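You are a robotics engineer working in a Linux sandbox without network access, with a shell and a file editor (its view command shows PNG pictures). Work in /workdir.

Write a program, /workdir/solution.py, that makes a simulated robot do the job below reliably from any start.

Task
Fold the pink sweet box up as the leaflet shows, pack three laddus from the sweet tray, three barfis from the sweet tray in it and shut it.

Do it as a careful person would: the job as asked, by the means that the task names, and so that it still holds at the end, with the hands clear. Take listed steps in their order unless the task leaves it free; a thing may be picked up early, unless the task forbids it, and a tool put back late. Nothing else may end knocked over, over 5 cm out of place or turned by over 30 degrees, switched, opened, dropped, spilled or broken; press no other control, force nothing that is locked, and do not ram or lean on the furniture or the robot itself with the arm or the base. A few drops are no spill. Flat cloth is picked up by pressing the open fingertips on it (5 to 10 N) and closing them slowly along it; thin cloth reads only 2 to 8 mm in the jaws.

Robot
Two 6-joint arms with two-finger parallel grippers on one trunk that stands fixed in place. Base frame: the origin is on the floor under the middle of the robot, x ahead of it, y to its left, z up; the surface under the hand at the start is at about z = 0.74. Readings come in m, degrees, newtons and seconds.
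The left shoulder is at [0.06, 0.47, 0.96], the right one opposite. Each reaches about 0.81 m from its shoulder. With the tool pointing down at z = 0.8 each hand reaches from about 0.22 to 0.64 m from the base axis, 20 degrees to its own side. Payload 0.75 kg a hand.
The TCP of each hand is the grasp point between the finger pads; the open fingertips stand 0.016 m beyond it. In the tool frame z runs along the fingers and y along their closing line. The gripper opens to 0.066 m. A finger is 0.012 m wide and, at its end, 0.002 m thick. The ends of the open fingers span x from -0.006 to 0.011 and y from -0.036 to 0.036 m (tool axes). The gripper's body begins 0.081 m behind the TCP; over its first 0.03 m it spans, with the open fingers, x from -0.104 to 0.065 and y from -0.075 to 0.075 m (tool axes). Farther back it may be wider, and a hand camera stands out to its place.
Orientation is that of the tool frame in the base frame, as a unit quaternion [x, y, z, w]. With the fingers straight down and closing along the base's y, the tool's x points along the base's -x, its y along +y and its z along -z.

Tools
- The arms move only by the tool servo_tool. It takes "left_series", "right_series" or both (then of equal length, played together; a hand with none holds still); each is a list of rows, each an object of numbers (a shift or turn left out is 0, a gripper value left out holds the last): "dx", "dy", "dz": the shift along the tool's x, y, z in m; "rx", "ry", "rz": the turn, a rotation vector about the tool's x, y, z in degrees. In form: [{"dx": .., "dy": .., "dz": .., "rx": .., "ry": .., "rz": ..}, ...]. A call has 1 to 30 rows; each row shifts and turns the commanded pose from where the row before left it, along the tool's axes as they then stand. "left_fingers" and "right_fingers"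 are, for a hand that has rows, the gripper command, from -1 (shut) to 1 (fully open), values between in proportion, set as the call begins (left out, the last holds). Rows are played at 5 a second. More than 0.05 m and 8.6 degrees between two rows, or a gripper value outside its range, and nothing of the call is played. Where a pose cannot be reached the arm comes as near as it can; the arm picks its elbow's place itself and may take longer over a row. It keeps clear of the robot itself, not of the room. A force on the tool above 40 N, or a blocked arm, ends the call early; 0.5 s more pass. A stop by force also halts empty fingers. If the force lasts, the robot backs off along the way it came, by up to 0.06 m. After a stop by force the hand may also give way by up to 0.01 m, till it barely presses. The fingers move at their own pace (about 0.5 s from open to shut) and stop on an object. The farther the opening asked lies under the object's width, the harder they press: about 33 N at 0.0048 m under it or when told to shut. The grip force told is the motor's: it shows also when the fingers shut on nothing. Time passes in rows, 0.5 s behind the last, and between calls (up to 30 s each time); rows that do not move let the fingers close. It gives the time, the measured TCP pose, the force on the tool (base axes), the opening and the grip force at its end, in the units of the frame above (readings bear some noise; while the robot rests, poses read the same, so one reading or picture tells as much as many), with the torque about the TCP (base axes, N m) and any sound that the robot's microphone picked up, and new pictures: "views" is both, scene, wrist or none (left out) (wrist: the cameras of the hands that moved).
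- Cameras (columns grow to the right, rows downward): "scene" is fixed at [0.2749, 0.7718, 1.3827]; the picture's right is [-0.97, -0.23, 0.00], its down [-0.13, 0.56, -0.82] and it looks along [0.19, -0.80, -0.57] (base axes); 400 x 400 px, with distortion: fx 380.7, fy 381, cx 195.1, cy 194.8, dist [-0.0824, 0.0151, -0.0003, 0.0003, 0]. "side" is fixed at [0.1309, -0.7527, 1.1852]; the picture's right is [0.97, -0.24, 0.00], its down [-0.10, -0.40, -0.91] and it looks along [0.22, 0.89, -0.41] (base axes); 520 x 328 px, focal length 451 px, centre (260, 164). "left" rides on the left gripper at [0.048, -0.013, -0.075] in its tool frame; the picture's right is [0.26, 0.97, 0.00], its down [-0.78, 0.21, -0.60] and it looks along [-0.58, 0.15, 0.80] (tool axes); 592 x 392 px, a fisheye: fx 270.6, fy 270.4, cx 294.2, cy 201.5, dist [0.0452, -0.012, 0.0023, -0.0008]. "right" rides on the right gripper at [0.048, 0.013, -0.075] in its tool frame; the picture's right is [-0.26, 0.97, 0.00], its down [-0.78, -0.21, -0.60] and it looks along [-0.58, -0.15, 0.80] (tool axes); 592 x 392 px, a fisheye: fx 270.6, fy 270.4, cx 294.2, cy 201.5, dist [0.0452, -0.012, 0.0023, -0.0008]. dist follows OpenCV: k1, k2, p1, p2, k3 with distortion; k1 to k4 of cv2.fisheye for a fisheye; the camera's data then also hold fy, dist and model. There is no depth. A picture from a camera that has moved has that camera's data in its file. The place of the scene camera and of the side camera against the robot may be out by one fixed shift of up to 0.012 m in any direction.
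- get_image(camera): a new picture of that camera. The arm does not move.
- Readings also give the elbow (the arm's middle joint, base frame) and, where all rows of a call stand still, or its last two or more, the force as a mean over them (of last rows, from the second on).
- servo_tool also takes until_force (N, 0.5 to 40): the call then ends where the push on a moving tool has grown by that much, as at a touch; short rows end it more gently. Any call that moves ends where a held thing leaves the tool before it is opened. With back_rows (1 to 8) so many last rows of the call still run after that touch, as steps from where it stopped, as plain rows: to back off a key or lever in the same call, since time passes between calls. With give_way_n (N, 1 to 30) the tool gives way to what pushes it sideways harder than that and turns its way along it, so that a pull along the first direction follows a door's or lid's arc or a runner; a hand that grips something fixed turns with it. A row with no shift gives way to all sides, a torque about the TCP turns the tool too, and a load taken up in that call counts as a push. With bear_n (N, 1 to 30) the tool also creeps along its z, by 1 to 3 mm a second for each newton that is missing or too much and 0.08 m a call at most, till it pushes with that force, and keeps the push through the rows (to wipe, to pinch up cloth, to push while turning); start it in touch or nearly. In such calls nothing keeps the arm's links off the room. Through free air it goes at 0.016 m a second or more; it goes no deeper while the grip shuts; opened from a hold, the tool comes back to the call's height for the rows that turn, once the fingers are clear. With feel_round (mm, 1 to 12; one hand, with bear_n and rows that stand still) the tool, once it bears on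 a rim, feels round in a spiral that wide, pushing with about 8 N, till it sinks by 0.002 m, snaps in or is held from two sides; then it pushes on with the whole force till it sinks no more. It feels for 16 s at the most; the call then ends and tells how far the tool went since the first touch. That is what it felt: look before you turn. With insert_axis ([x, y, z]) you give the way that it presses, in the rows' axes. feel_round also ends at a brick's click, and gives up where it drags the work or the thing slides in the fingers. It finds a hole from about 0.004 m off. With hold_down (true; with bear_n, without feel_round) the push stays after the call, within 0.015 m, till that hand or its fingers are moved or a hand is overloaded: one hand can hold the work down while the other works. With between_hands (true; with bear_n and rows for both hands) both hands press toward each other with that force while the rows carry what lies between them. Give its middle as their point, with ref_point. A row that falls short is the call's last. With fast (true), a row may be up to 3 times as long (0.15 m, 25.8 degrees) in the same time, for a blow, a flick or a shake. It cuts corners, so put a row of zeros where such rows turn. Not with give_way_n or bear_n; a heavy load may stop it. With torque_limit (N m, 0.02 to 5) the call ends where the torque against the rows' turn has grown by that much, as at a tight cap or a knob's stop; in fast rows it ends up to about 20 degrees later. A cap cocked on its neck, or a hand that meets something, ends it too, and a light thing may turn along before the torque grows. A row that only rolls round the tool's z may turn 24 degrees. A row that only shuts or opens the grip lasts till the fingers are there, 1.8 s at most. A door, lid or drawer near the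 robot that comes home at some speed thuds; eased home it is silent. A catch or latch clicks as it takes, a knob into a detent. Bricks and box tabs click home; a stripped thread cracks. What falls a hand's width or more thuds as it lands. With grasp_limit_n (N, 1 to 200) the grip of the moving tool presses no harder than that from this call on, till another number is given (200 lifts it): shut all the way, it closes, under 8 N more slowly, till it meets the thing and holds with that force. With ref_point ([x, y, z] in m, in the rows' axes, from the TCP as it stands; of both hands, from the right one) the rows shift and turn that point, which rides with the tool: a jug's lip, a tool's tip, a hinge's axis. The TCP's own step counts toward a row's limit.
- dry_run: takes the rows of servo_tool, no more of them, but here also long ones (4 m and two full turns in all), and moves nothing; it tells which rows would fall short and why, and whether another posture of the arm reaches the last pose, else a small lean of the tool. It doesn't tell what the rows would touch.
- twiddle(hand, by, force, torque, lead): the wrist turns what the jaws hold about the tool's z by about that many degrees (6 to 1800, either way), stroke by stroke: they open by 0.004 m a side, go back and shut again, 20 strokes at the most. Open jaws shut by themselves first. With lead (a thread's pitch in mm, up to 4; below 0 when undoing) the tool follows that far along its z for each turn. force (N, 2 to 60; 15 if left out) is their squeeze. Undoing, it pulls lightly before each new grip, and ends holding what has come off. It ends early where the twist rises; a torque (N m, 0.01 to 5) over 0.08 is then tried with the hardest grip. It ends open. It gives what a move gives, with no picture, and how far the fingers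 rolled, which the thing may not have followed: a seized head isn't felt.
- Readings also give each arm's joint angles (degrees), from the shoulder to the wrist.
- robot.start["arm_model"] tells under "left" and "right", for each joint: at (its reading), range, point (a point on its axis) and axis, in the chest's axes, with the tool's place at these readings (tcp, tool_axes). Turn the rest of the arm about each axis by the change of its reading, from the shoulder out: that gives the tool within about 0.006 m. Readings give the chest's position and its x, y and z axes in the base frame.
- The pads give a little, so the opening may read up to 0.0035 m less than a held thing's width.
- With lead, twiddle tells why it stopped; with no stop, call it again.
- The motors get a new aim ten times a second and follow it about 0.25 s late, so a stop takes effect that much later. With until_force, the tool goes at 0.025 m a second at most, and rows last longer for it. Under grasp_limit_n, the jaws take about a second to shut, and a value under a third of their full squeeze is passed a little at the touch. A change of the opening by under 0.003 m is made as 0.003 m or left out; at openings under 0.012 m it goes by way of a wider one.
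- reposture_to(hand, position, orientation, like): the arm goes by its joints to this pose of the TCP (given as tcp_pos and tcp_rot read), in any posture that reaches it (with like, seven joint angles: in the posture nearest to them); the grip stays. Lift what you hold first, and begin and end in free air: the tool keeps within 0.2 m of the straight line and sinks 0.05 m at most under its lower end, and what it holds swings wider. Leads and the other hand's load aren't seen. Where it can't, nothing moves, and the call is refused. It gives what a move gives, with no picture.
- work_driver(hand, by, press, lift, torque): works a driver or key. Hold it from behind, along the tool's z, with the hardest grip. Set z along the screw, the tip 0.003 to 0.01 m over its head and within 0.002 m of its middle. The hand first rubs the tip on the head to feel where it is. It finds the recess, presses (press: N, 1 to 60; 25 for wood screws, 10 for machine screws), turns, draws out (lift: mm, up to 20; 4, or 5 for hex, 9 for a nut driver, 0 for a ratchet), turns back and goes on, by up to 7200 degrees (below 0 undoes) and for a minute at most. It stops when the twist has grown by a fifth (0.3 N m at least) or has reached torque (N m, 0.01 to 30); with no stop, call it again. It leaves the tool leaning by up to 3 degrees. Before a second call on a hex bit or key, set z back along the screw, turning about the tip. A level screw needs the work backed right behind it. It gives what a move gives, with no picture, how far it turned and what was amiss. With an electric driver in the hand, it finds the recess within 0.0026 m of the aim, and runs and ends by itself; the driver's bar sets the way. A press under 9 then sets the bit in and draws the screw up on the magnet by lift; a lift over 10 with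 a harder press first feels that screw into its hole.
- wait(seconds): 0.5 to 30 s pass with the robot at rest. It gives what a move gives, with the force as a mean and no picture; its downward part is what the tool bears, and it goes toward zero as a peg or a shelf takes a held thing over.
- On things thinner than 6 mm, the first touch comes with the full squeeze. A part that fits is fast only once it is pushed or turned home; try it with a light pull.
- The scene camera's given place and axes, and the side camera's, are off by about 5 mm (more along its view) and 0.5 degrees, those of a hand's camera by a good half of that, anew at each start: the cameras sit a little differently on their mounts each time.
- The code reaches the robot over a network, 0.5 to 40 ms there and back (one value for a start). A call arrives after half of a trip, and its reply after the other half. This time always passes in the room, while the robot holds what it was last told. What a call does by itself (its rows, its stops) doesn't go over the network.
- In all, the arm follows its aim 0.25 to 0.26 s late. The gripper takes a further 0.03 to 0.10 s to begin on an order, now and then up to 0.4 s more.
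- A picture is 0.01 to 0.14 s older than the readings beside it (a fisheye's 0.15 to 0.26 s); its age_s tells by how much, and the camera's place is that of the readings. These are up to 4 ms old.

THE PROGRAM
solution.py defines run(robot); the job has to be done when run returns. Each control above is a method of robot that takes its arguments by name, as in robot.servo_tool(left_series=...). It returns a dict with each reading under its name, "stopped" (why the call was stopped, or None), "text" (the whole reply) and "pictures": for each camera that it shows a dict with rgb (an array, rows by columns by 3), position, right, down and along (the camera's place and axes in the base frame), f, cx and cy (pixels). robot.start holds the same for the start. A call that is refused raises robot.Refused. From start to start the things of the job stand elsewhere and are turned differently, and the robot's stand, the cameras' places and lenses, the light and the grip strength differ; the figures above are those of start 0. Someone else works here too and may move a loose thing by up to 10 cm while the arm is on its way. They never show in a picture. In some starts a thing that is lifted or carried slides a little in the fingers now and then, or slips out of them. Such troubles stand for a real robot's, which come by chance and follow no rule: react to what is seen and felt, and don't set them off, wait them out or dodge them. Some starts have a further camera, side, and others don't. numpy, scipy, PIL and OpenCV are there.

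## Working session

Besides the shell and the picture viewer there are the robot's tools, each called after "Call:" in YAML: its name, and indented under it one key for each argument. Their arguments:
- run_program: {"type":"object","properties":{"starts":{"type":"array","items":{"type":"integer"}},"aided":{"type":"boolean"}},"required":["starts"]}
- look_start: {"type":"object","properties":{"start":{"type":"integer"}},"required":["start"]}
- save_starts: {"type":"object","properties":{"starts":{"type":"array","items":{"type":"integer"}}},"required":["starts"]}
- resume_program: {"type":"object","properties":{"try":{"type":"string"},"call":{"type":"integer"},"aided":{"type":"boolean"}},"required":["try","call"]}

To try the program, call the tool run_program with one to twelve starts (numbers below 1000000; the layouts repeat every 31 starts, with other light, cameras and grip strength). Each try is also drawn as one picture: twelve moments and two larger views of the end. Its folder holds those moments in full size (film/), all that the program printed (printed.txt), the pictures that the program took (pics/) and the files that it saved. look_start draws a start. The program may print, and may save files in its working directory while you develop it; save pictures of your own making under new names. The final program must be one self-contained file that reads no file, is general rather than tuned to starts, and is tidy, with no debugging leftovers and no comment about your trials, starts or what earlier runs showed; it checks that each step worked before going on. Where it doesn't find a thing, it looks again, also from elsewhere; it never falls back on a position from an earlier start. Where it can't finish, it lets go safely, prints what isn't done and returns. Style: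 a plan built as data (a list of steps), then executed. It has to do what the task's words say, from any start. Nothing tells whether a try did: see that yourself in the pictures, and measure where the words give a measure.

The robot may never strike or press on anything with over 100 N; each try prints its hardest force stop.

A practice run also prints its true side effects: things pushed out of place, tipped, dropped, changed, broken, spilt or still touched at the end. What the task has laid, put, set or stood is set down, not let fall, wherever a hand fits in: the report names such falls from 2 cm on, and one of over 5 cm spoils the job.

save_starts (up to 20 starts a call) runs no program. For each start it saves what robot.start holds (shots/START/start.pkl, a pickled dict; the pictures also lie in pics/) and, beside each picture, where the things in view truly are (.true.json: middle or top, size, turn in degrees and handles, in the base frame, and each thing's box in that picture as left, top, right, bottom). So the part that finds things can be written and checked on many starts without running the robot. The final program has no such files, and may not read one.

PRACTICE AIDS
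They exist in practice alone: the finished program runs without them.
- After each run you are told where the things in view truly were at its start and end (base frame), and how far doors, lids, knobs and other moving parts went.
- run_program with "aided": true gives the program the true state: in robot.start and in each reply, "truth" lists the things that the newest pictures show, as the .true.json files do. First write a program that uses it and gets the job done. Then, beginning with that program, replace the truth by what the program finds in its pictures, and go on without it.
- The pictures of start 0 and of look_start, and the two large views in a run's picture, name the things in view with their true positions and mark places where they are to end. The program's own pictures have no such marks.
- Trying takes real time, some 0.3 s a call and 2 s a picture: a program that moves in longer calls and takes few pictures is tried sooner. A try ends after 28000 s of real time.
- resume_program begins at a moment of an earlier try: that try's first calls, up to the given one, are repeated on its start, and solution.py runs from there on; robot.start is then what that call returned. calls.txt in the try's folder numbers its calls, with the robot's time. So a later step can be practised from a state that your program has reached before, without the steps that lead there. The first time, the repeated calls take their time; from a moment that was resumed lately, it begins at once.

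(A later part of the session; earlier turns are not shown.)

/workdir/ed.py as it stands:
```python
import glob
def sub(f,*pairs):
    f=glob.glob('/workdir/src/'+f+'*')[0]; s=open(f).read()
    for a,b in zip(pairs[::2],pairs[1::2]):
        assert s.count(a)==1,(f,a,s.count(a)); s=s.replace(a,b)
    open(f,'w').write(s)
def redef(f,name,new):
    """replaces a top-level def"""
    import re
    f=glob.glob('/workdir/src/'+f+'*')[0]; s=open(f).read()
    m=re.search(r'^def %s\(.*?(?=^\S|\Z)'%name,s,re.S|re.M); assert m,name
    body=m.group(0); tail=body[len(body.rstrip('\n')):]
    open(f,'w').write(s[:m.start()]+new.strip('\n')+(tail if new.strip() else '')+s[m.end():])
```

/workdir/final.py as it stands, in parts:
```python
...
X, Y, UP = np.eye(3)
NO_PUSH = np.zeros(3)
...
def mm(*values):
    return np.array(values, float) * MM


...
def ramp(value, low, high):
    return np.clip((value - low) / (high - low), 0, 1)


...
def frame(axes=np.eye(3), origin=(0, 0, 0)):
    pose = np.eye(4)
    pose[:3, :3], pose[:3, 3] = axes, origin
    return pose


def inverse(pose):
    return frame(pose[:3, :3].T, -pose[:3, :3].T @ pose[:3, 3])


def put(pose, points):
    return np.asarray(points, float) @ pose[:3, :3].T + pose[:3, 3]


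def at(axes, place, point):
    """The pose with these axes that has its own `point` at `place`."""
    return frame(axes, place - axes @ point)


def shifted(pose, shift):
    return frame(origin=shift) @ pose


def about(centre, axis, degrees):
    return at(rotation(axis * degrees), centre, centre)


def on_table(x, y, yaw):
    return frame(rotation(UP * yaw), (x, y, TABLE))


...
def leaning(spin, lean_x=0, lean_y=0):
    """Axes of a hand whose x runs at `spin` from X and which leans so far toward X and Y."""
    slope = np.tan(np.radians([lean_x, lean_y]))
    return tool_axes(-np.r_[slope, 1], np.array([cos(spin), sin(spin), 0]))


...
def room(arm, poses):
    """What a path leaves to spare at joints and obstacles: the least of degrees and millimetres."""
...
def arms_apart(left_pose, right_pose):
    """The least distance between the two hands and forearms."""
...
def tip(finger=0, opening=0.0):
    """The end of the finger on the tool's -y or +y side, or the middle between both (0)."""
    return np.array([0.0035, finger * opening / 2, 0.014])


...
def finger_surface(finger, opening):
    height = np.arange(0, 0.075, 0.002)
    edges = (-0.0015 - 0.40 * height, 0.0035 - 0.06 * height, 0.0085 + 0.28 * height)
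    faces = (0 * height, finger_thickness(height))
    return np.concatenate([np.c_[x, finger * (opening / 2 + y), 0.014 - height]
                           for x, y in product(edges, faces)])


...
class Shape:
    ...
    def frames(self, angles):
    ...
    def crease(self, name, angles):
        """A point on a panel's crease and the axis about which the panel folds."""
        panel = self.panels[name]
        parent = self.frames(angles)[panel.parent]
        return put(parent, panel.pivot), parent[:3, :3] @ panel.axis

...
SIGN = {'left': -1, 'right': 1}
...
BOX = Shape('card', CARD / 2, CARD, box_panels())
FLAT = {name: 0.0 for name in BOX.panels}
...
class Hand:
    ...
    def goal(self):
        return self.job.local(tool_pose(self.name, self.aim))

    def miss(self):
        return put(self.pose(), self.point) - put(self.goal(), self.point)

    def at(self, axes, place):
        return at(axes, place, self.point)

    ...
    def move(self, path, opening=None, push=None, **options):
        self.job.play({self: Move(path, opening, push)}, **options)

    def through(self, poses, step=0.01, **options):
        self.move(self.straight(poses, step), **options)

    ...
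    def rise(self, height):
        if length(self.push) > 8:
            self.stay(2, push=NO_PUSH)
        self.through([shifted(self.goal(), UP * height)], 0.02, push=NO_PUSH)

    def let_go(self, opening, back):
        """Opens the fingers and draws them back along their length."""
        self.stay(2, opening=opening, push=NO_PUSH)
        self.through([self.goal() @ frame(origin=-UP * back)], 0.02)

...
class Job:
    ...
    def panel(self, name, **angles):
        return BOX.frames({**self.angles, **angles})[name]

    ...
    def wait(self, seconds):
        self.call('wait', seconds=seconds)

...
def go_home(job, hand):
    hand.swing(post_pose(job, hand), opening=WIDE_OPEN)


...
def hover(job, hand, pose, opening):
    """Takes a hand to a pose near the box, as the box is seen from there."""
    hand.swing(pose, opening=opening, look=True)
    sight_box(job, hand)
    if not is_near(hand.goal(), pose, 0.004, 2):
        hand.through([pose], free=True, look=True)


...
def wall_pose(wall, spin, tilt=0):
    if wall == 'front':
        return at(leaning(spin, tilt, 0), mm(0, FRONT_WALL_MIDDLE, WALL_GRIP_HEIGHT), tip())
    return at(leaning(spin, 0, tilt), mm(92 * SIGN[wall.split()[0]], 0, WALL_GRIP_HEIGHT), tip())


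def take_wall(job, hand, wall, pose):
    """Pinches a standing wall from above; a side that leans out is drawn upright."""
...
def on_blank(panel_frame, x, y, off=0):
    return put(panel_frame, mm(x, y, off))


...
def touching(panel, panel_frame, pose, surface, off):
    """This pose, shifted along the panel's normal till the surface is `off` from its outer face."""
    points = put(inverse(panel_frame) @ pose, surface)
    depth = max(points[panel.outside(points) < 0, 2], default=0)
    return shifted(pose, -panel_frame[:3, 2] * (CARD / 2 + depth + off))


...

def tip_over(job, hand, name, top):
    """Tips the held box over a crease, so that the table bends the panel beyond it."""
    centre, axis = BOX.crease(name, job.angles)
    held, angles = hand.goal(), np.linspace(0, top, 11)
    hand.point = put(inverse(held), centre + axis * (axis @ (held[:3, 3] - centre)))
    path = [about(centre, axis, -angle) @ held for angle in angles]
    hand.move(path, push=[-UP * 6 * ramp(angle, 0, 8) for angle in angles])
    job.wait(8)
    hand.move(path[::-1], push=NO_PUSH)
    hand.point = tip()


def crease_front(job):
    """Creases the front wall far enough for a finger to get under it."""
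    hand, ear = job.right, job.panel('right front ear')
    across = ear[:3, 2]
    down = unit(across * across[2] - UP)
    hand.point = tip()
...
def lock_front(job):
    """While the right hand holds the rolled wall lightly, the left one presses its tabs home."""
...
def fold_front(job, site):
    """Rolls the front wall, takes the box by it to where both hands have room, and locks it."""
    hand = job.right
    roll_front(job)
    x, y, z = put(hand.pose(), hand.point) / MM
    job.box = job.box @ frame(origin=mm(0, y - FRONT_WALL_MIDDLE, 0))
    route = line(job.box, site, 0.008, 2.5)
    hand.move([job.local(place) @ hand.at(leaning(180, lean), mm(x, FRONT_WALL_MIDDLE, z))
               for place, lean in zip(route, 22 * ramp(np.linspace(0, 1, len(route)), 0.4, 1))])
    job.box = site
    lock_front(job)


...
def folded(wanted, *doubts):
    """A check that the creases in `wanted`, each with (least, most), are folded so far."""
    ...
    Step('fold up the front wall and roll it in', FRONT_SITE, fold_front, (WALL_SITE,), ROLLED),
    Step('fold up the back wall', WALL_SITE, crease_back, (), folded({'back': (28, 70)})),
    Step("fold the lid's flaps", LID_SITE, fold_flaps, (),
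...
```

```bash
cd /workdir && cut -c1-200 $(./last)/log.txt | sed -n '/^226/,$p'
```

```text
226 542s fold_front>roll_front R3 e6.7,-2.2,-4.2 F1,-1,2 o41.1/1 [342,125,741,-17] in76 fr87 feR89 
227 543s fold_front>roll_front R2 e5.1,-1.7,-3.3 F0,-1,4 o38.1/0  in88 
228 544s fold_front>roll_front R2 e4.1,-1.5,-2.9 F1,-3,5 o34.4/1 [341,125,741,-18] in95 top47 sR85 
229 546s fold_front>roll_front R2 e2.4,-2.4,-4.6 F-0,-2,1 o27.0/1 [340,123,741,-19] in98 fr88 top56 sR87 {'stopped': 'stopped in row 2 (right hand): the held thing left the tool; the commanded pose is
230 547s fold_front>roll_front>renew  
231 548s fold_front>roll_front>renew  top60 
232 549s fold_front>roll_front R1 e1.0,-4.8,-8.3 F-0,-3,1 o22.2/1 [340,122,741,-19] in102 top63 
233 550s fold_front>roll_front R5 e-1.9,-5.1,-13.1 F-0,-4,-0 o8.1/33 [337,121,742,-21] fr90 in112 top68 sR88 
234 551s fold_front>roll_front>let_go L2 e1.7,0.7,0.7 F0,0,-2 o24.8/0 [337,120,742,-21] 
235 552s fold_front>roll_front>let_go L3 e-0.2,0.6,1.0 F2,-0,-2 o24.8/0  
236 556s fold_front R12 e-11.9,2.9,-2.2 F-3,-2,5 o8.1/33 [379,57,741,-23] 
237 558s fold_front>lock_front>hover>swing L10 e-0.6,-1.7,0.5 F-2,1,0 o0.0/26  
    sight_box (391,52,-23.6) moved 1.1,2.5,2.4 err 12.1,-4.5,-0.6 m83 s0.38
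238 560s fold_front>lock_front L4 e-0.3,-0.1,0.9 F0,-1,1 o0.0/26  
239 561s fold_front>lock_front R3 e-11.2,1.4,-1.9 F-2,-3,6 o8.5/11 [379,56,742,-23] 
240 563s fold_front>lock_front L8 e-0.9,0.5,6.0 F-3,2,26 o0.0/26 [380,56,742,-24] 
241 564s fold_front>lock_front R3 e-10.7,1.1,-1.6 F-1,-4,2 o50.0/0  in106 top73 
242 566s fold_front>lock_front L4 e-1.0,1.1,3.7 F-1,2,28 o0.0/26  in89 top90 sL90 {'heard': 'click, click'}
243 567s fold_front>lock_front>let_go R2 e-1.7,0.2,0.0 F0,3,-2 o50.0/0  in88 feR90 top91 
244 568s fold_front>lock_front>let_go R4 e-1.9,-1.5,-2.4 F-0,1,-2 o50.0/0  top93 
245 572s fold_front>lock_front>wait  in86 sR90 
246 573s fold_front>lock_front>rise L2 e2.1,-1.1,4.8 F0,1,-0 o0.0/26 [380,55,742,-23] 
247 574s fold_front>lock_front>rise L3 e-0.3,-0.0,-0.6 F-0,-1,-2 o0.0/26  
248 578s check>inspect>watch L16 e0.0,-0.2,2.2 F3,1,-0 o65.9/0 R16 e-2.6,1.3,-0.2 F2,3,-1 o65.9/0  
   fit_box (381,58,-23.7) err 1.3,3.4,-0.7 m492 s0.89 fr 81/89.4 top 71/94.1 in 91/85.0 1.4s
=== 13 fold up the back wall @248
249 582s bring>shift_box>take_wall>hover>swing L13 e-1.0,-1.1,1.2 F-3,2,-1 o37.7/0  
    sight_box (384,62,-23.3) moved 2.5,3.5,0.3 err 3.8,6.9,-0.3 m133 s0.87
250 583s bring>shift_box>take_wall>hover L3 e-0.3,1.5,-3.6 F4,-2,-1 o37.7/0  
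251 585s bring>shift_box>take_wall L8 e2.0,0.8,3.0 F-0,0,1 o37.7/0  
252 586s bring>shift_box>take_wall>grip L3 e1.7,0.8,1.7 F-1,-0,7 o8.5/33 [382,61,742,-23] 
253 588s bring>shift_box L2 e1.5,1.2,1.8 F-5,4,1 o8.5/33 [388,49,742,-26] 
254 589s bring>shift_box>let_go L2 e0.4,0.9,0.4 F-4,2,-0 o30.3/0  
255 590s bring>shift_box>let_go L3 e-0.3,1.9,-4.7 F1,0,-2 o30.3/0  
256 593s bring>inspect>watch L13 e0.7,-0.3,0.6 F3,0,0 o65.9/0 R13 e-1.3,0.1,0.7 F1,2,-1 o65.9/0  
   fit_box (389,52,-26.1) err 0.8,3.2,-0.1 m532 s0.89 0.2s
257 596s crease_back>take_wall>hover>swing L13 e-1.0,-0.7,0.6 F-5,3,-0 o38.1/0  
    sight_box (392,56,-25.7) moved 3.1,3.7,0.3 err 3.9,6.9,0.3 m137 s0.88
258 598s crease_back>take_wall>hover L3 e0.8,1.3,-1.8 F4,-3,-1 o38.1/0  
259 600s crease_back>take_wall L8 e2.3,0.1,2.0 F-0,-1,1 o38.1/0  
260 601s crease_back>take_wall>grip L3 e1.9,0.4,1.3 F0,-2,9 o8.5/34 [390,54,742,-26] in88 
261 606s crease_back>tip_over L21 e3.1,-25.3,41.3 F1,2,6 o15.2/32 [423,118,845,-26,t73] in96 top85 {'stopped': 'stopped in row 21 (left hand): the force on the tool passed its limit at 41 N (the readi
!! TROUBLE stopped in row 21 (left hand): the force on the tool passed its limit at 41 N (the readings are from after the stop); the commanded pose is now the measured one crease_back>tip_over
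262 606s stand_back>renew [414,96,854,-25,t92] top82 in99 
263 607s stand_back>renew  
264 608s stand_back L2 e0.3,0.2,3.5 F-2,-0,1 o8.5/33  
265 609s stand_back>let_go L2 e1.0,-0.2,5.6 F-2,-0,1 o50.3/0 [406,86,741,-26] beL76 bk2 lid32 
266 610s stand_back>let_go L3 e-1.1,0.9,2.3 F-3,-1,1 o50.3/0  
267 611s stand_back R2 e-0.8,-0.6,0.1 F-1,-2,0 o65.9/0  
268 614s inspect>watch L11 e-0.1,-1.5,0.2 F3,1,-0 o65.9/0 R11 e0.5,0.7,-0.6 F-1,-2,0 o65.9/0  
   fit_box (406,91,-26.7) err 0.2,5.4,-0.7 m443 s0.76 0.1s
269 615s check>inspect>watch L3 e-0.6,-0.4,0.4 F3,0,0 o65.9/0 R3 e1.0,1.4,-0.6 F0,-1,-0 o65.9/0  
   fit_box (406,91,-26.8) err 0.4,5.3,-0.8 m465 s0.81 bk 15/? 1.4s
END 269 615s cpu 6 {'fr': 89, 'top': 81, 'in': 98, 'feL': 90, 'sL': 89, 'feR': 90, 'sR': 89, 'beL': 76, 'wL': 0, 'bk': 2, 'lid': 32, 'beR': 76, 'tk': 0, 'wR': 1}
```

```bash
cd /workdir; ./st 053 5 10 150 | grep -v "sight_box\|pin>\|hover" | head -90
```

```text
=== 8 fold in the left back ear @141
143 368s fold_ear>pin R7 e0.2,0.4,2.2 F4,-1,5 [342,99,741,-90] 
144 370s fold_ear>pin R3 e0.1,0.3,1.6 F-2,1,17  
146 374s fold_ear L6 e1.1,1.3,1.1 F-1,-2,1 o44.8/0  
147 376s fold_ear L7 e-2.9,2.8,-1.1 F1,3,-3 o45.1/1  beL21 
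148 378s fold_ear L9 e-0.8,1.7,-0.2 F2,3,-2 o45.1/1  beL87 sL72 
149 379s fold_ear L4 e-0.4,3.0,1.4 F1,3,-1 o45.1/0  beL138 sL74 
150 388s fold_ear>wait  
151 389s fold_ear L5 e1.2,0.2,3.0 F-2,-2,1 o44.8/0  beL81 
152 390s fold_ear>rise L3 e-0.5,-0.5,-0.2 F0,0,-2 o44.8/0  
153 391s fold_ear>rise R2 e-1.4,1.9,2.9 F1,-1,-1 [343,100,742,-90] 
154 393s fold_ear>rise R4 e1.1,1.5,-2.8 F0,0,-2  
155 396s watch  
   fit_box (343,103,-89.8) err 0.4,2.8,0.2 m684 s0.88 beL 83/81.3 sL 71/72.4 1.8s
=== 9 square the left side @155
157 402s square_side>take_wall L9 e-0.4,1.0,0.8 F-2,-2,1 o37.7/0  
158 404s square_side>take_wall>grip L3 e0.1,1.5,0.8 F-2,-2,2 o1.9/33 [342,100,742,-90] sL90 
159 405s square_side>let_go L2 e0.3,1.4,0.4 F-1,-0,0 o24.8/0  sL83 
160 406s square_side>let_go L3 e-0.7,0.3,0.1 F0,-0,-2 o24.8/0  
161 408s watch  
   fit_box (344,103,-90.2) err 1.6,3.3,-0.2 m688 s0.84 sL 81/82.7 1.3s
=== 10 square the right side @161
163 415s square_side>take_wall L9 e-0.5,0.5,-1.3 F4,3,-3 o38.1/0  
164 417s square_side>take_wall>grip L3 e-1.2,1.0,-1.2 F2,2,0 o1.9/33 [343,104,742,-91] sR89 
165 418s square_side>let_go L2 e-0.6,0.9,-1.0 F2,1,-2 o24.8/0  sR83 
166 419s square_side>let_go L3 e-1.1,1.1,-1.9 F1,0,-2 o24.8/0  
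167 422s watch  
   fit_box (344,108,-90.5) err 1.1,3.9,0.5 m716 s0.82 sR 82/82.9 1.4s
```

```bash
cd /workdir && for r in 052 053 058; do echo $r; grep -a "beL\|beR" runs/${r}_start0/log.txt | sed 's/ e[-0-9.,]* F[-0-9,]* o[0-9./]*//g' | cut -c1-150; done
```

```text
052
111 293s fold_ear R6  beR2 sR83 
112 295s fold_ear R7  beR22 
113 298s fold_ear R10 [351,89,741,-88] beR75 sR72 
114 299s fold_ear R4  beR127 
115 307s fold_ear>wait  beR130 
116 309s fold_ear R5  beR76 
   fit_box (353,92,-88.1) err 1.1,3.0,-0.1 m637 s0.87 beR 80/76.3 sR 69/72.5 1.4s
147 377s fold_ear L7  beL12 sL74 
148 379s fold_ear L9  beL108 sL69 
149 381s fold_ear L4  beL145 sL61 
151 391s fold_ear L5  beL87 
   fit_box (347,101,-94.0) err 0.3,2.5,0.0 m678 s0.88 beL 85/85.9 sL 59/60.2 1.4s
END 161 409s cpu 9 {'fr': 0, 'top': 0, 'in': 0, 'feL': 84, 'sL': 70, 'feR': 82, 'sR': 82, 'beL': 86, 'wL': 0, 'bk': 0, 'lid': 0, 'beR': 76, 'tk': 0, '
053
147 376s fold_ear L7  beL21 
148 378s fold_ear L9  beL87 sL72 
149 379s fold_ear L4  beL138 sL74 
151 389s fold_ear L5  beL81 
   fit_box (343,103,-89.8) err 0.4,2.8,0.2 m684 s0.88 beL 83/81.3 sL 71/72.4 1.8s
END 195 487s cpu 10 {'fr': 14, 'top': 0, 'in': 0, 'feL': 84, 'sL': 82, 'feR': 79, 'sR': 83, 'beL': 81, 'wL': 0, 'bk': 0, 'lid': 0, 'beR': 76, 'tk': 0,
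058
184 470s roll_front>take_wall>hover>swing L14  feL84 fr15 beR76 
204 503s roll_front>let_go L2 [343,126,742,-24] sL83 beL73 feL85 
END 206 507s cpu 3 {'fr': 52, 'top': 44, 'in': 64, 'feL': 85, 'sL': 83, 'feR': 82, 'sR': 88, 'beL': 73, 'wL': 0, 'bk': 0, 'lid': 0, 'beR': 76, 'tk': 0
```

```bash
cd /workdir && cat > d6.py <<'E'
from final import *
site=on_table(.39,.05,-26)
A={**FLAT,'left side':90,'right side':90,'front':90,'top':90,'inner':90}
surf=np.r_[finger_surface(-1,0),finger_surface(1,0)]
def ear(side,axes,angle,off=0):
    n=f'{side} back ear'; e=BOX.frames({**A,n:angle})[n]
    return touching(BOX.panels[n],e,at(axes,on_blank(e,SIGN[side]*120,65.7+28),tip()),surf,off)
res=[]
for sp,lx,ly in product((180,-150,-120,-90),(-15,0),(10,20)):
    axes=leaning(sp,lx,ly); Ls=[[site@ear(s,axes,a,o) for a,o in((70,.008),(110,0),(158,0))] for s in SIGN]
    rl=min(room('left',l) for l in Ls)
    if rl<3: continue
    for rs,rx,ry,px,py in product((180,-150,-90,90,135),(0,15),(-10,-20),(0,30),(-15,)):
        R=site@at(leaning(rs,rx,ry),mm(px,py,3),tip()); rr=room('right',[R])
        if rr<3: continue
        res.append((min(arms_apart(l,R) for L in Ls for l in L)*1e3,rl,rr,sp,lx,ly,'pin',rs,rx,ry,px,py))
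    for tilt,px in product((0,15),(0,30)):
        R=site@at(leaning(180,tilt),mm(px,-65.6,22),tip()); rr=room('right',[R])
        res.append((min(arms_apart(l,R) for L in Ls for l in L)*1e3,rl,rr,sp,lx,ly,'wall',tilt,px))
res.sort(key=lambda r:-min(r[0]/3,r[1],r[2]))
for r in res[:8]+[r for r in res if r[6]=='wall'][:8]: print(np.round(r[:3]),r[3:])
E
python d6.py
```

```text
[16. 11. 13.] (-150, 0, 20, 'pin', 90, 15, -20, 0, -15)
[14. 11. 13.] (-90, 0, 20, 'pin', 90, 15, -20, 0, -15)
[14. 11. 12.] (-120, 0, 20, 'pin', 135, 15, -20, 30, -15)
[13.  9. 12.] (-150, -15, 20, 'pin', 135, 15, -20, 30, -15)
[13. 11. 13.] (180, 0, 20, 'pin', 90, 15, -20, 0, -15)
[13. 11. 13.] (-150, 0, 20, 'pin', 90, 15, -20, 30, -15)
[12. 11. 17.] (-120, 0, 20, 'pin', 135, 0, -20, 0, -15)
[12. 11.  6.] (180, 0, 20, 'pin', 90, 15, -10, 0, -15)
[11. 11. 15.] (-90, 0, 20, 'wall', 0, 0)
[10. 11. 15.] (-150, 0, 20, 'wall', 0, 0)
[10. 11. 15.] (-120, 0, 20, 'wall', 0, 0)
[10. 10. 15.] (-90, 0, 10, 'wall', 0, 0)
[ 9.  9. 14.] (-120, -15, 20, 'wall', 0, 30)
[ 9. 11. 12.] (-150, 0, 20, 'wall', 15, 0)
[ 9. 11. 12.] (-120, 0, 20, 'wall', 15, 0)
[ 9. 11. 14.] (-150, 0, 20, 'wall', 0, 30)
```

```bash
cd /workdir && sed -i 's/(-15,0),(10,20)):/(-10,0,10),(28,36)):/' d6.py && python d6.py
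```

```text
[35. 16. 13.] (180, -10, 36, 'pin', 90, 15, -20, 0, -15)
[34. 16. 13.] (-90, -10, 36, 'pin', 90, 15, -20, 0, -15)
[34. 16. 13.] (180, -10, 36, 'pin', 90, 15, -20, 30, -15)
[33. 16. 15.] (-90, -10, 36, 'wall', 0, 0)
[33. 16. 13.] (-90, -10, 36, 'pin', 90, 15, -20, 30, -15)
[33. 16. 12.] (180, -10, 36, 'pin', 135, 15, -20, 30, -15)
[35. 11. 13.] (-120, -10, 36, 'pin', 90, 15, -20, 0, -15)
[32. 16. 14.] (-90, -10, 36, 'wall', 0, 30)
[33. 16. 15.] (-90, -10, 36, 'wall', 0, 0)
[32. 16. 14.] (-90, -10, 36, 'wall', 0, 30)
[31. 16. 12.] (-90, -10, 36, 'wall', 15, 0)
[34. 10. 15.] (-90, 0, 36, 'wall', 0, 0)
[33. 10. 14.] (-90, 0, 36, 'wall', 0, 30)
[34. 10. 12.] (-90, 0, 36, 'wall', 15, 0)
[32. 16. 10.] (-90, -10, 36, 'wall', 15, 30)
[34. 10. 10.] (-90, 0, 36, 'wall', 15, 30)
```

```bash
cd /workdir && python - <<'E'
from ed import *
redef('h','tip_over','''
def tip_over(job, hand, name, top):
    """Tips the held box over a crease, so that the table bends the panel beyond it."""
    centre, axis = BOX.crease(name, job.angles)
    held, angles = hand.goal(), np.linspace(0, top, top // 8 + 5)
    hand.point = put(inverse(held), centre + axis * (axis @ (held[:3, 3] - centre)))
    path = [about(centre, axis, -angle) @ held for angle in angles]
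    pushes = [-UP * 6 * ramp(angle, 0, 8) for angle in angles]
    hand.move(path[:7], push=pushes[:7])
    if hand.miss()[2] < 0.012:
        hand.move(path[7:], push=pushes[7:])
        job.wait(8)
    else:
        path = path[:7]
    hand.move(path[::-1], push=NO_PUSH)
    hand.point = tip()
''')
sub('h','''    job.box = site
    lock_front(job)''','''    job.box = site
    job.box = site @ frame(origin=hand.miss() * [1, 1, 0])
    lock_front(job)''')
redef('h','crease_back','''
def firm_ear(job, side):
    """The shut fingers bend a back ear once more, so that it springs back no farther than square."""
    hand, name, top = job.left, f'{side} back ear', 156
    surface = np.r_[finger_surface(-1, 0), finger_surface(1, 0)]

    def pose(angle, off=0.0):
        ear = job.panel(name, **{name: angle})
        place = on_blank(ear, 120 * SIGN[side], 93)
        return touching(BOX.panels[name], ear, hand.at(leaning(180, -8, 32), place), surface, off)

    hand.point = tip()
    hover(job, hand, shifted(pose(60, 0.006), UP * 0.045), 0)
    hand.through([pose(60, 0.006)], free=True)
    hand.through([pose(angle) for angle in np.linspace(70, top, 9)])
    job.wait(6)
    hand.through([pose(angle, 0.003) for angle in np.linspace(top, 85, 5)[1:]])
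    job.angles[name] = 90
    hand.rise(0.045)


def fold_back(job):
    """Tips the box on its back wall, once no ear stands over that."""
    take_wall(job, job.right, 'front', wall_pose('front', 180))
    for side in SIGN:
        firm_ear(job, side)
    job.right.let_go(0.03, 0.06)
    go_home(job, job.right)
    take_wall(job, job.left, 'front', wall_pose('front', 180))
    tip_over(job, job.left, 'back', 94)
    job.angles['back'] = 43
    job.left.let_go(0.035, 0.06)
''')
sub('j','WALL_SITE, crease_back,','WALL_SITE, fold_back,')
E
./build; python dry2.py 0; grep -n "^def is_good" -A4 final.py
```

```text
0 349 l5 r5 bring2:10 l5 r5 bring11:7 bring14:7 bring15:7
   15 l bring>shift_box>take_wall {'plat': 10}
   15 l bring>shift_box {'box': 1}
   15 lr bring>watch {'fing': 2}
   21 l shut_lid {'box': 1}
647:def is_good(fit):
648-    return fit.matched >= 20 and fit.support >= 0.55
649-
650-
651-def fit_tray(view, guess):
```

```bash
cd /workdir && python - <<'E'
from ed import *
sub('j',"folded({'back': (28, 70)})),","folded({'back': (28, 70)}, {'lid': (0, 45)})),")
E
./stub "tries=1,stop=23"
```

```text
(no output)
```

Call:
resume_program:
  try: "066_start0"
  call: 248
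  aided: true

```text
start 0: the program ran to its end; ended at 1016 s after 184 calls; force stops 0; side effects: none; picture: runs/067_start0/film.png
truly, at the start (base frame, m): pink sweet box middle [0.381, 0.105, 0.741], turned -58.0 degrees; laddu middle [0.314, -0.228, 0.76], turned -97.0 degrees; pink sweet box inside top [0.383, 0.106, 0.743], turned -58.0 degrees; laddu middle [0.464, -0.22, 0.76], turned -177.0 degrees; laddu middle [0.389, -0.224, 0.76], turned -137.0 degrees; barfi middle [0.46, -0.144, 0.754], turned 89.0 degrees; barfi middle [0.385, -0.148, 0.754], turned 94.0 degrees; barfi middle [0.31, -0.152, 0.754], turned 99.0 degrees; sweet tray middle [0.387, -0.186, 0.747], turned 93.0 degrees; pink sweet box front wall middle [0.304, 0.056, 0.741], turned to -0.0 degrees (shut 90.0, open 0.0); pink sweet box wall top middle [0.282, 0.043, 0.741], turned to -0.0 degrees (shut 90.0, open 0.0); pink sweet box inner wall middle [0.26, 0.029, 0.741], turned to 0.0 degrees (shut 90.0, open 0.0); pink sweet box left front ear middle [0.241, 0.152, 0.741], turned to -0.0 degrees (shut 90.0, open 0.0); pink sweet box left side middle [0.321, 0.202, 0.741], turned to 0.0 degrees (shut 90.0, open 0.0); pink sweet box right front ear middle [0.362, -0.041, 0.741], turned to -0.0 degrees (shut 90.0, open 0.0); pink sweet box right side middle [0.442, 0.008, 0.741], turned to 0.0 degrees (shut 90.0, open 0.0)
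truly, at the end (base frame, m): pink sweet box middle [0.338, 0.044, 0.741], turned 7.0 degrees; laddu middle [0.286, 0.071, 0.759], turned -94.0 degrees; pink sweet box inside top [0.338, 0.045, 0.743], turned 7.0 degrees; laddu middle [0.382, 0.081, 0.759], turned -129.0 degrees; laddu middle [0.334, 0.074, 0.759], turned -172.0 degrees; barfi middle [0.29, 0.03, 0.753], turned 94.0 degrees; barfi middle [0.39, 0.04, 0.753], turned 99.0 degrees; barfi middle [0.34, 0.035, 0.753], turned 98.0 degrees; pink sweet box wall top middle [0.346, -0.022, 0.787], turned to 85.3 degrees (shut 90.0, open 0.0); pink sweet box lid flap middle [0.345, -0.014, 0.769], turned to 87.1 degrees (shut 90.0, open 0.0); pink sweet box front wall middle [0.346, -0.025, 0.764], turned to 89.4 degrees (shut 90.0, open 0.0); pink sweet box inner wall middle [0.346, -0.018, 0.765], turned to 93.8 degrees (shut 90.0, open 0.0); pink sweet box lid middle [0.337, 0.051, 0.787], turned to 92.5 degrees (shut 90.0, open 0.0); pink sweet box right front ear middle [0.409, -0.014, 0.764], turned to 89.6 degrees (shut 90.0, open 0.0); pink sweet box left lid wing middle [0.255, 0.038, 0.77], turned to 102.3 degrees (shut 90.0, open 0.0); pink sweet box back wall middle [0.33, 0.113, 0.764], turned to 87.4 degrees (shut 90.0, open 0.0)
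truly, parts that move: pink sweet box front wall turns from 90 (shut) to 0 (open) degrees: -0 at the start, -0 to 90.6 on the way, 89.4 at the end; pink sweet box wall top turns from 90 (shut) to 0 (open) degrees: -0 at the start, -0 to 94.2 on the way, 85.3 at the end; pink sweet box inner wall turns from 90 (shut) to 0 (open) degrees: 0 at the start, 0 to 112.2 on the way, 93.8 at the end; pink sweet box left front ear turns from 90 (shut) to 0 (open) degrees: -0 at the start, -0 to 90.5 on the way, 89.6 at the end; pink sweet box left side turns from 90 (shut) to 0 (open) degrees: 0 at the start, 0 to 92 on the way, 89.5 at the end; pink sweet box right front ear turns from 90 (shut) to 0 (open) degrees: -0 at the start, -0 to 94 on the way, 89.6 at the end; pink sweet box right side turns from 90 (shut) to 0 (open) degrees: 0 at the start, 0 to 89.7 on the way, 88.9 at the end; pink sweet box left back ear turns from 90 (shut) to 0 (open) degrees: 73.3 at the start, 72.8 to 142.5 on the way, 89.4 at the end
The box is folded, packed and shut.
```

```bash
cd /workdir && cut -c1-170 $(./last)/log.txt | sed -n '/^256/,$p' | head -90
```

```text
256 591s bring>inspect>watch L13 e-0.0,-0.5,0.1 F3,1,-1 o65.9/0 R13 e-1.2,0.1,0.5 F1,2,-0 o65.9/0  
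   fit_box (389,52,-26.0) err 1.2,2.7,-0.0 m522 s0.89 0.1s
257 594s fold_back>take_wall>hover>swing R11 e1.3,-1.1,1.8 F-1,-5,0 o38.1/0  
    sight_box (392,55,-25.9) moved 2.5,3.4,0.1 err 3.6,6.0,0.1 m75 s0.94
258 596s fold_back>take_wall>hover R3 e1.3,-0.3,0.2 F-1,-5,0 o38.1/0  
259 598s fold_back>take_wall R8 e1.1,0.2,-0.2 F-1,1,1 o38.1/0  
260 599s fold_back>take_wall>grip R3 e1.1,-0.0,-0.7 F-1,-1,5 o8.5/33 [391,55,742,-26] in88 
261 601s fold_back>firm_ear>hover>swing L8 e-0.5,0.5,-0.8 F-2,1,1 o0.0/25  
    sight_box (393,59,-25.9) moved 1.1,4.1,-0.0 err 1.7,4.2,0.1 m157 s0.80
262 602s fold_back>firm_ear>hover L3 e-2.3,-0.3,-0.3 F0,-0,-1 o0.0/25  
263 604s fold_back>firm_ear L5 e2.1,-0.3,1.0 F1,0,1 o0.0/26  
264 606s fold_back>firm_ear L10 e2.8,4.8,-1.4 F3,2,-1 o0.0/25  beL141 
265 613s fold_back>firm_ear>wait  
266 614s fold_back>firm_ear L5 e-1.1,0.3,-2.2 F3,-1,-3 o0.0/26  beL85 
267 615s fold_back>firm_ear>rise L3 e0.1,0.8,-1.6 F-0,-0,-2 o0.0/26  
268 617s fold_back>firm_ear>hover>swing L7 e0.1,0.7,1.2 F-3,-0,1 o0.0/26  
    sight_box (392,59,-25.4) moved -1.0,-0.2,0.6 err 0.7,4.0,0.6 m101 s0.95
269 619s fold_back>firm_ear L5 e1.1,0.3,1.2 F1,1,0 o0.0/26  
270 621s fold_back>firm_ear L10 e1.3,5.9,-0.2 F-5,2,0 o0.0/26  beR156 
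271 628s fold_back>firm_ear>wait  beR161 
272 630s fold_back>firm_ear L5 e-2.4,-0.0,-5.1 F-2,-0,0 o0.0/26  beR95 
273 631s fold_back>firm_ear>rise L3 e-1.1,0.7,-4.2 F0,1,-1 o0.0/25  
274 632s fold_back>let_go R2 e1.1,0.2,-0.6 F0,-0,0 o30.3/0  top91 
275 633s fold_back>let_go R3 e1.1,-1.5,-3.9 F1,-0,-2 o30.3/0  
276 636s fold_back>go_home>swing R9 e-0.3,1.8,-0.2 F1,3,0 o65.9/0  
277 638s fold_back>take_wall>hover>swing L8 e-0.5,-0.2,0.5 F-5,3,0 o38.1/0  
    sight_box (396,62,-25.6) moved 3.9,2.7,-0.2 err 4.6,6.7,0.4 m143 s0.88
278 639s fold_back>take_wall>hover L3 e1.5,1.2,1.3 F0,-1,1 o38.1/0  
279 641s fold_back>take_wall L8 e0.3,0.4,-2.6 F0,-1,-0 o38.1/0  
280 642s fold_back>take_wall>grip L3 e-0.4,0.7,-4.4 F-0,-0,3 o8.1/33 [394,60,742,-26] 
281 644s fold_back>tip_over L7 e0.3,1.0,-4.4 F3,-0,0 o8.5/33 [403,78,785,-25,t34] in90 
282 646s fold_back>tip_over L9 e-1.0,0.1,1.6 F-6,0,9 o8.5/33 [429,133,811,-26,t91] bk91 
283 655s fold_back>tip_over>wait [430,133,811,-26,t91] 
284 659s fold_back>tip_over L16 e-2.2,-2.4,0.2 F-4,3,0 o8.1/33 [391,58,746,-25,t1] in92 top89 
285 660s fold_back>let_go L2 e0.7,-1.8,1.4 F-5,3,1 o35.2/0 [392,59,741,-25] 
286 661s fold_back>let_go L3 e-1.3,-0.4,-4.0 F1,0,-2 o35.2/0  
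287 664s check>inspect>watch L12 e1.5,-1.6,1.9 F3,0,-1 o65.9/0 R12 e-0.6,0.2,1.3 F1,2,-0 o65.9/0  
   fit_box (393,63,-25.5) err 1.1,3.7,-0.5 m480 s0.77 bk 42/? lid -1/-0.3 1.3s
=== 14 fold the lid's flaps @287
288 668s bring>shift_box>take_wall>hover>swing L12 e-0.5,-0.7,-0.2 F-2,0,0 o38.1/0  
    sight_box (396,66,-25.2) moved 2.5,3.0,0.3 err 3.7,6.6,-0.2 m108 s0.84
289 669s bring>shift_box>take_wall>hover L3 e-0.2,1.5,-4.0 F6,-3,-2 o38.1/0  
290 672s bring>shift_box>take_wall L8 e1.6,-0.5,2.8 F0,-0,0 o38.1/0  
291 673s bring>shift_box>take_wall>grip L3 e1.4,0.2,1.7 F1,-0,7 o8.5/33 [394,64,741,-25] 
292 678s bring>shift_box L26 e2.9,1.0,1.5 F3,-1,-1 o8.5/34 [313,82,742,-89] in93 
293 680s bring>shift_box>let_go L2 e0.3,0.3,1.3 F3,1,-0 o30.3/0 [313,82,741,-89] top86 
294 681s bring>shift_box>let_go L3 e-0.7,-0.5,-2.5 F-0,0,-1 o30.3/0  
295 684s bring>inspect>watch L16 e0.4,-1.1,0.9 F1,2,0 o65.9/0 R16 e0.5,-0.8,2.1 F-0,1,-1 o65.9/0  
   fit_box (314,85,-88.6) err 1.1,2.5,0.4 m516 s0.80 0.1s
296 689s fold_flaps>raise_lid>clasp>hover>swing L20 e0.5,0.6,1.0 F-1,-3,2 o50.0/0  bk40 
    sight_box (313,84,-88.5) moved -1.0,-0.1,0.1 err 0.0,2.4,0.5 m208 s0.86
297 691s fold_flaps>raise_lid>clasp L6 e0.2,-0.0,0.2 F-0,0,0 o50.0/0  
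298 692s fold_flaps>raise_lid>clasp>grip L3 e0.0,-1.4,-1.8 F-1,-3,1 o1.9/33 [311,82,741,-89] 
299 698s fold_flaps>raise_lid L27 e1.4,-0.6,-1.4 F0,0,6 o1.9/33 [309,82,741,-89] lid71 beL88 bk72 
300 706s fold_flaps>raise_lid>wait  
301 710s fold_flaps>raise_lid L15 e-0.7,-0.4,-1.2 F0,-3,1 o1.9/33 [309,81,742,-89] lid38 beL86 bk45 
302 713s fold_flaps>bend_flap>clasp>swing R13 e0.4,-0.9,-2.1 F1,-3,1 o35.2/0  
303 715s fold_flaps>bend_flap>clasp R5 e1.6,-0.1,-1.2 F3,-2,0 o35.2/0  
304 716s fold_flaps>bend_flap>clasp>grip R3 e0.4,1.2,-0.9 F3,-2,0 o1.9/33 [310,82,742,-88] 
305 720s fold_flaps>bend_flap R20 e-0.9,-0.8,-1.4 F3,-2,0 o1.9/33 [313,82,742,-88] tk93 
306 726s fold_flaps>bend_flap>wait  
307 728s fold_flaps>bend_flap R6 e-0.5,0.8,-1.7 F1,-0,-0 o1.9/33 [312,83,742,-88] tk55 
308 729s fold_flaps>bend_flap>let_go R2 e-0.5,1.0,-1.6 F0,1,-2 o24.8/0  tk53 
309 730s fold_flaps>bend_flap>let_go R3 e-2.8,-0.4,-0.4 F-1,2,-2 o24.8/0 [311,82,742,-88] 
310 734s fold_flaps>bend_flap>clasp>swing R19 e-0.7,1.1,-0.8 F2,-4,-0 o34.8/0  
311 736s fold_flaps>bend_flap>clasp R5 e1.4,2.6,-0.0 F3,-2,1 o34.8/0 [311,82,741,-88] 
312 737s fold_flaps>bend_flap>clasp>grip R3 e0.2,2.8,-0.4 F2,-3,0 o1.9/33 [312,81,742,-88] 
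313 742s fold_flaps>bend_flap R20 e1.6,1.2,0.5 F5,-3,1 o1.9/33 [311,84,742,-89] wR94 lid40 tk44 bk43 
314 747s fold_flaps>bend_flap>wait  
315 749s fold_flaps>bend_flap R6 e-0.7,1.7,-0.0 F-3,2,-0 o1.9/33 [310,84,742,-89] wR55 
316 750s fold_flaps>bend_flap>let_go R2 e-0.2,1.4,-0.5 F-4,3,-2 o24.8/0 [310,83,742,-89] wR54 
317 751s fold_flaps>bend_flap>let_go R3 e-0.3,1.4,-1.7 F-3,2,-1 o24.8/0  
318 755s fold_flaps>flatten_wing>swing R18 e-0.7,-1.0,-0.0 F1,-0,1 o50.0/0  
319 757s fold_flaps>flatten_wing R4 e-0.6,-0.9,0.9 F2,-3,1 o50.0/0  
320 758s fold_flaps>flatten_wing R6 e3.2,3.2,-1.6 F7,-2,0 o49.6/0 [311,88,742,-90] wR97 
321 760s fold_flaps>flatten_wing R3 e4.1,6.1,-1.1 F4,3,-4 o29.6/0 [314,89,742,-89] wR112 
322 760s fold_flaps>flatten_wing R2 e3.8,4.1,-0.9 F7,-3,1 o23.7/0 [316,89,742,-88] wR130 
323 762s fold_flaps>flatten_wing R5 e2.9,2.6,-1.3 F4,-2,3 o3.7/33 [314,91,742,-89] wR172 
324 763s fold_flaps>flatten_wing L2 e0.3,-0.2,-0.1 F-1,-2,1 o1.9/33 R2 e0.3,-0.4,-0.2 F2,-2,1 o3.7/33 [314,91,741,-89] 
325 764s fold_flaps>let_go L2 e-0.1,-0.2,-1.0 F-1,-3,1 o40.0/0 [315,92,742,-90] 
326 765s fold_flaps>let_go L3 e-0.4,0.4,-1.3 F-0,3,-1 o40.0/0  
327 771s fold_flaps>bend_flap>clasp>swing L26 e-1.2,-0.4,-1.7 F-0,1,-1 o34.8/0 [315,93,742,-90] 
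328 772s fold_flaps>bend_flap>clasp L5 e-0.0,-0.0,0.2 F0,0,1 o34.8/0  
329 774s fold_flaps>bend_flap>clasp>grip L3 e-0.3,1.3,-0.6 F-1,1,3 o1.9/33 [314,92,741,-89] wL2 
330 778s fold_flaps>bend_flap L20 e-1.5,2.0,-0.5 F-3,-2,2 o1.9/33 [313,90,741,-89] wL95 lid42 tk38 bk41 
331 784s fold_flaps>bend_flap>wait [314,91,742,-89] 
332 785s fold_flaps>bend_flap L6 e-0.2,2.5,-0.5 F2,2,-2 o1.9/33  wL56 tk42 
333 786s fold_flaps>bend_flap>let_go L2 e0.2,2.0,0.1 F1,2,-1 o24.8/0 [314,92,742,-89] wL54 
334 788s fold_flaps>bend_flap>let_go L3 e0.6,1.6,-0.1 F3,2,-1 o24.8/0  
335 792s fold_flaps>flatten_wing>swing L19 e-0.1,-1.1,-0.3 F0,-2,1 o50.0/0 [314,93,741,-90] 
```

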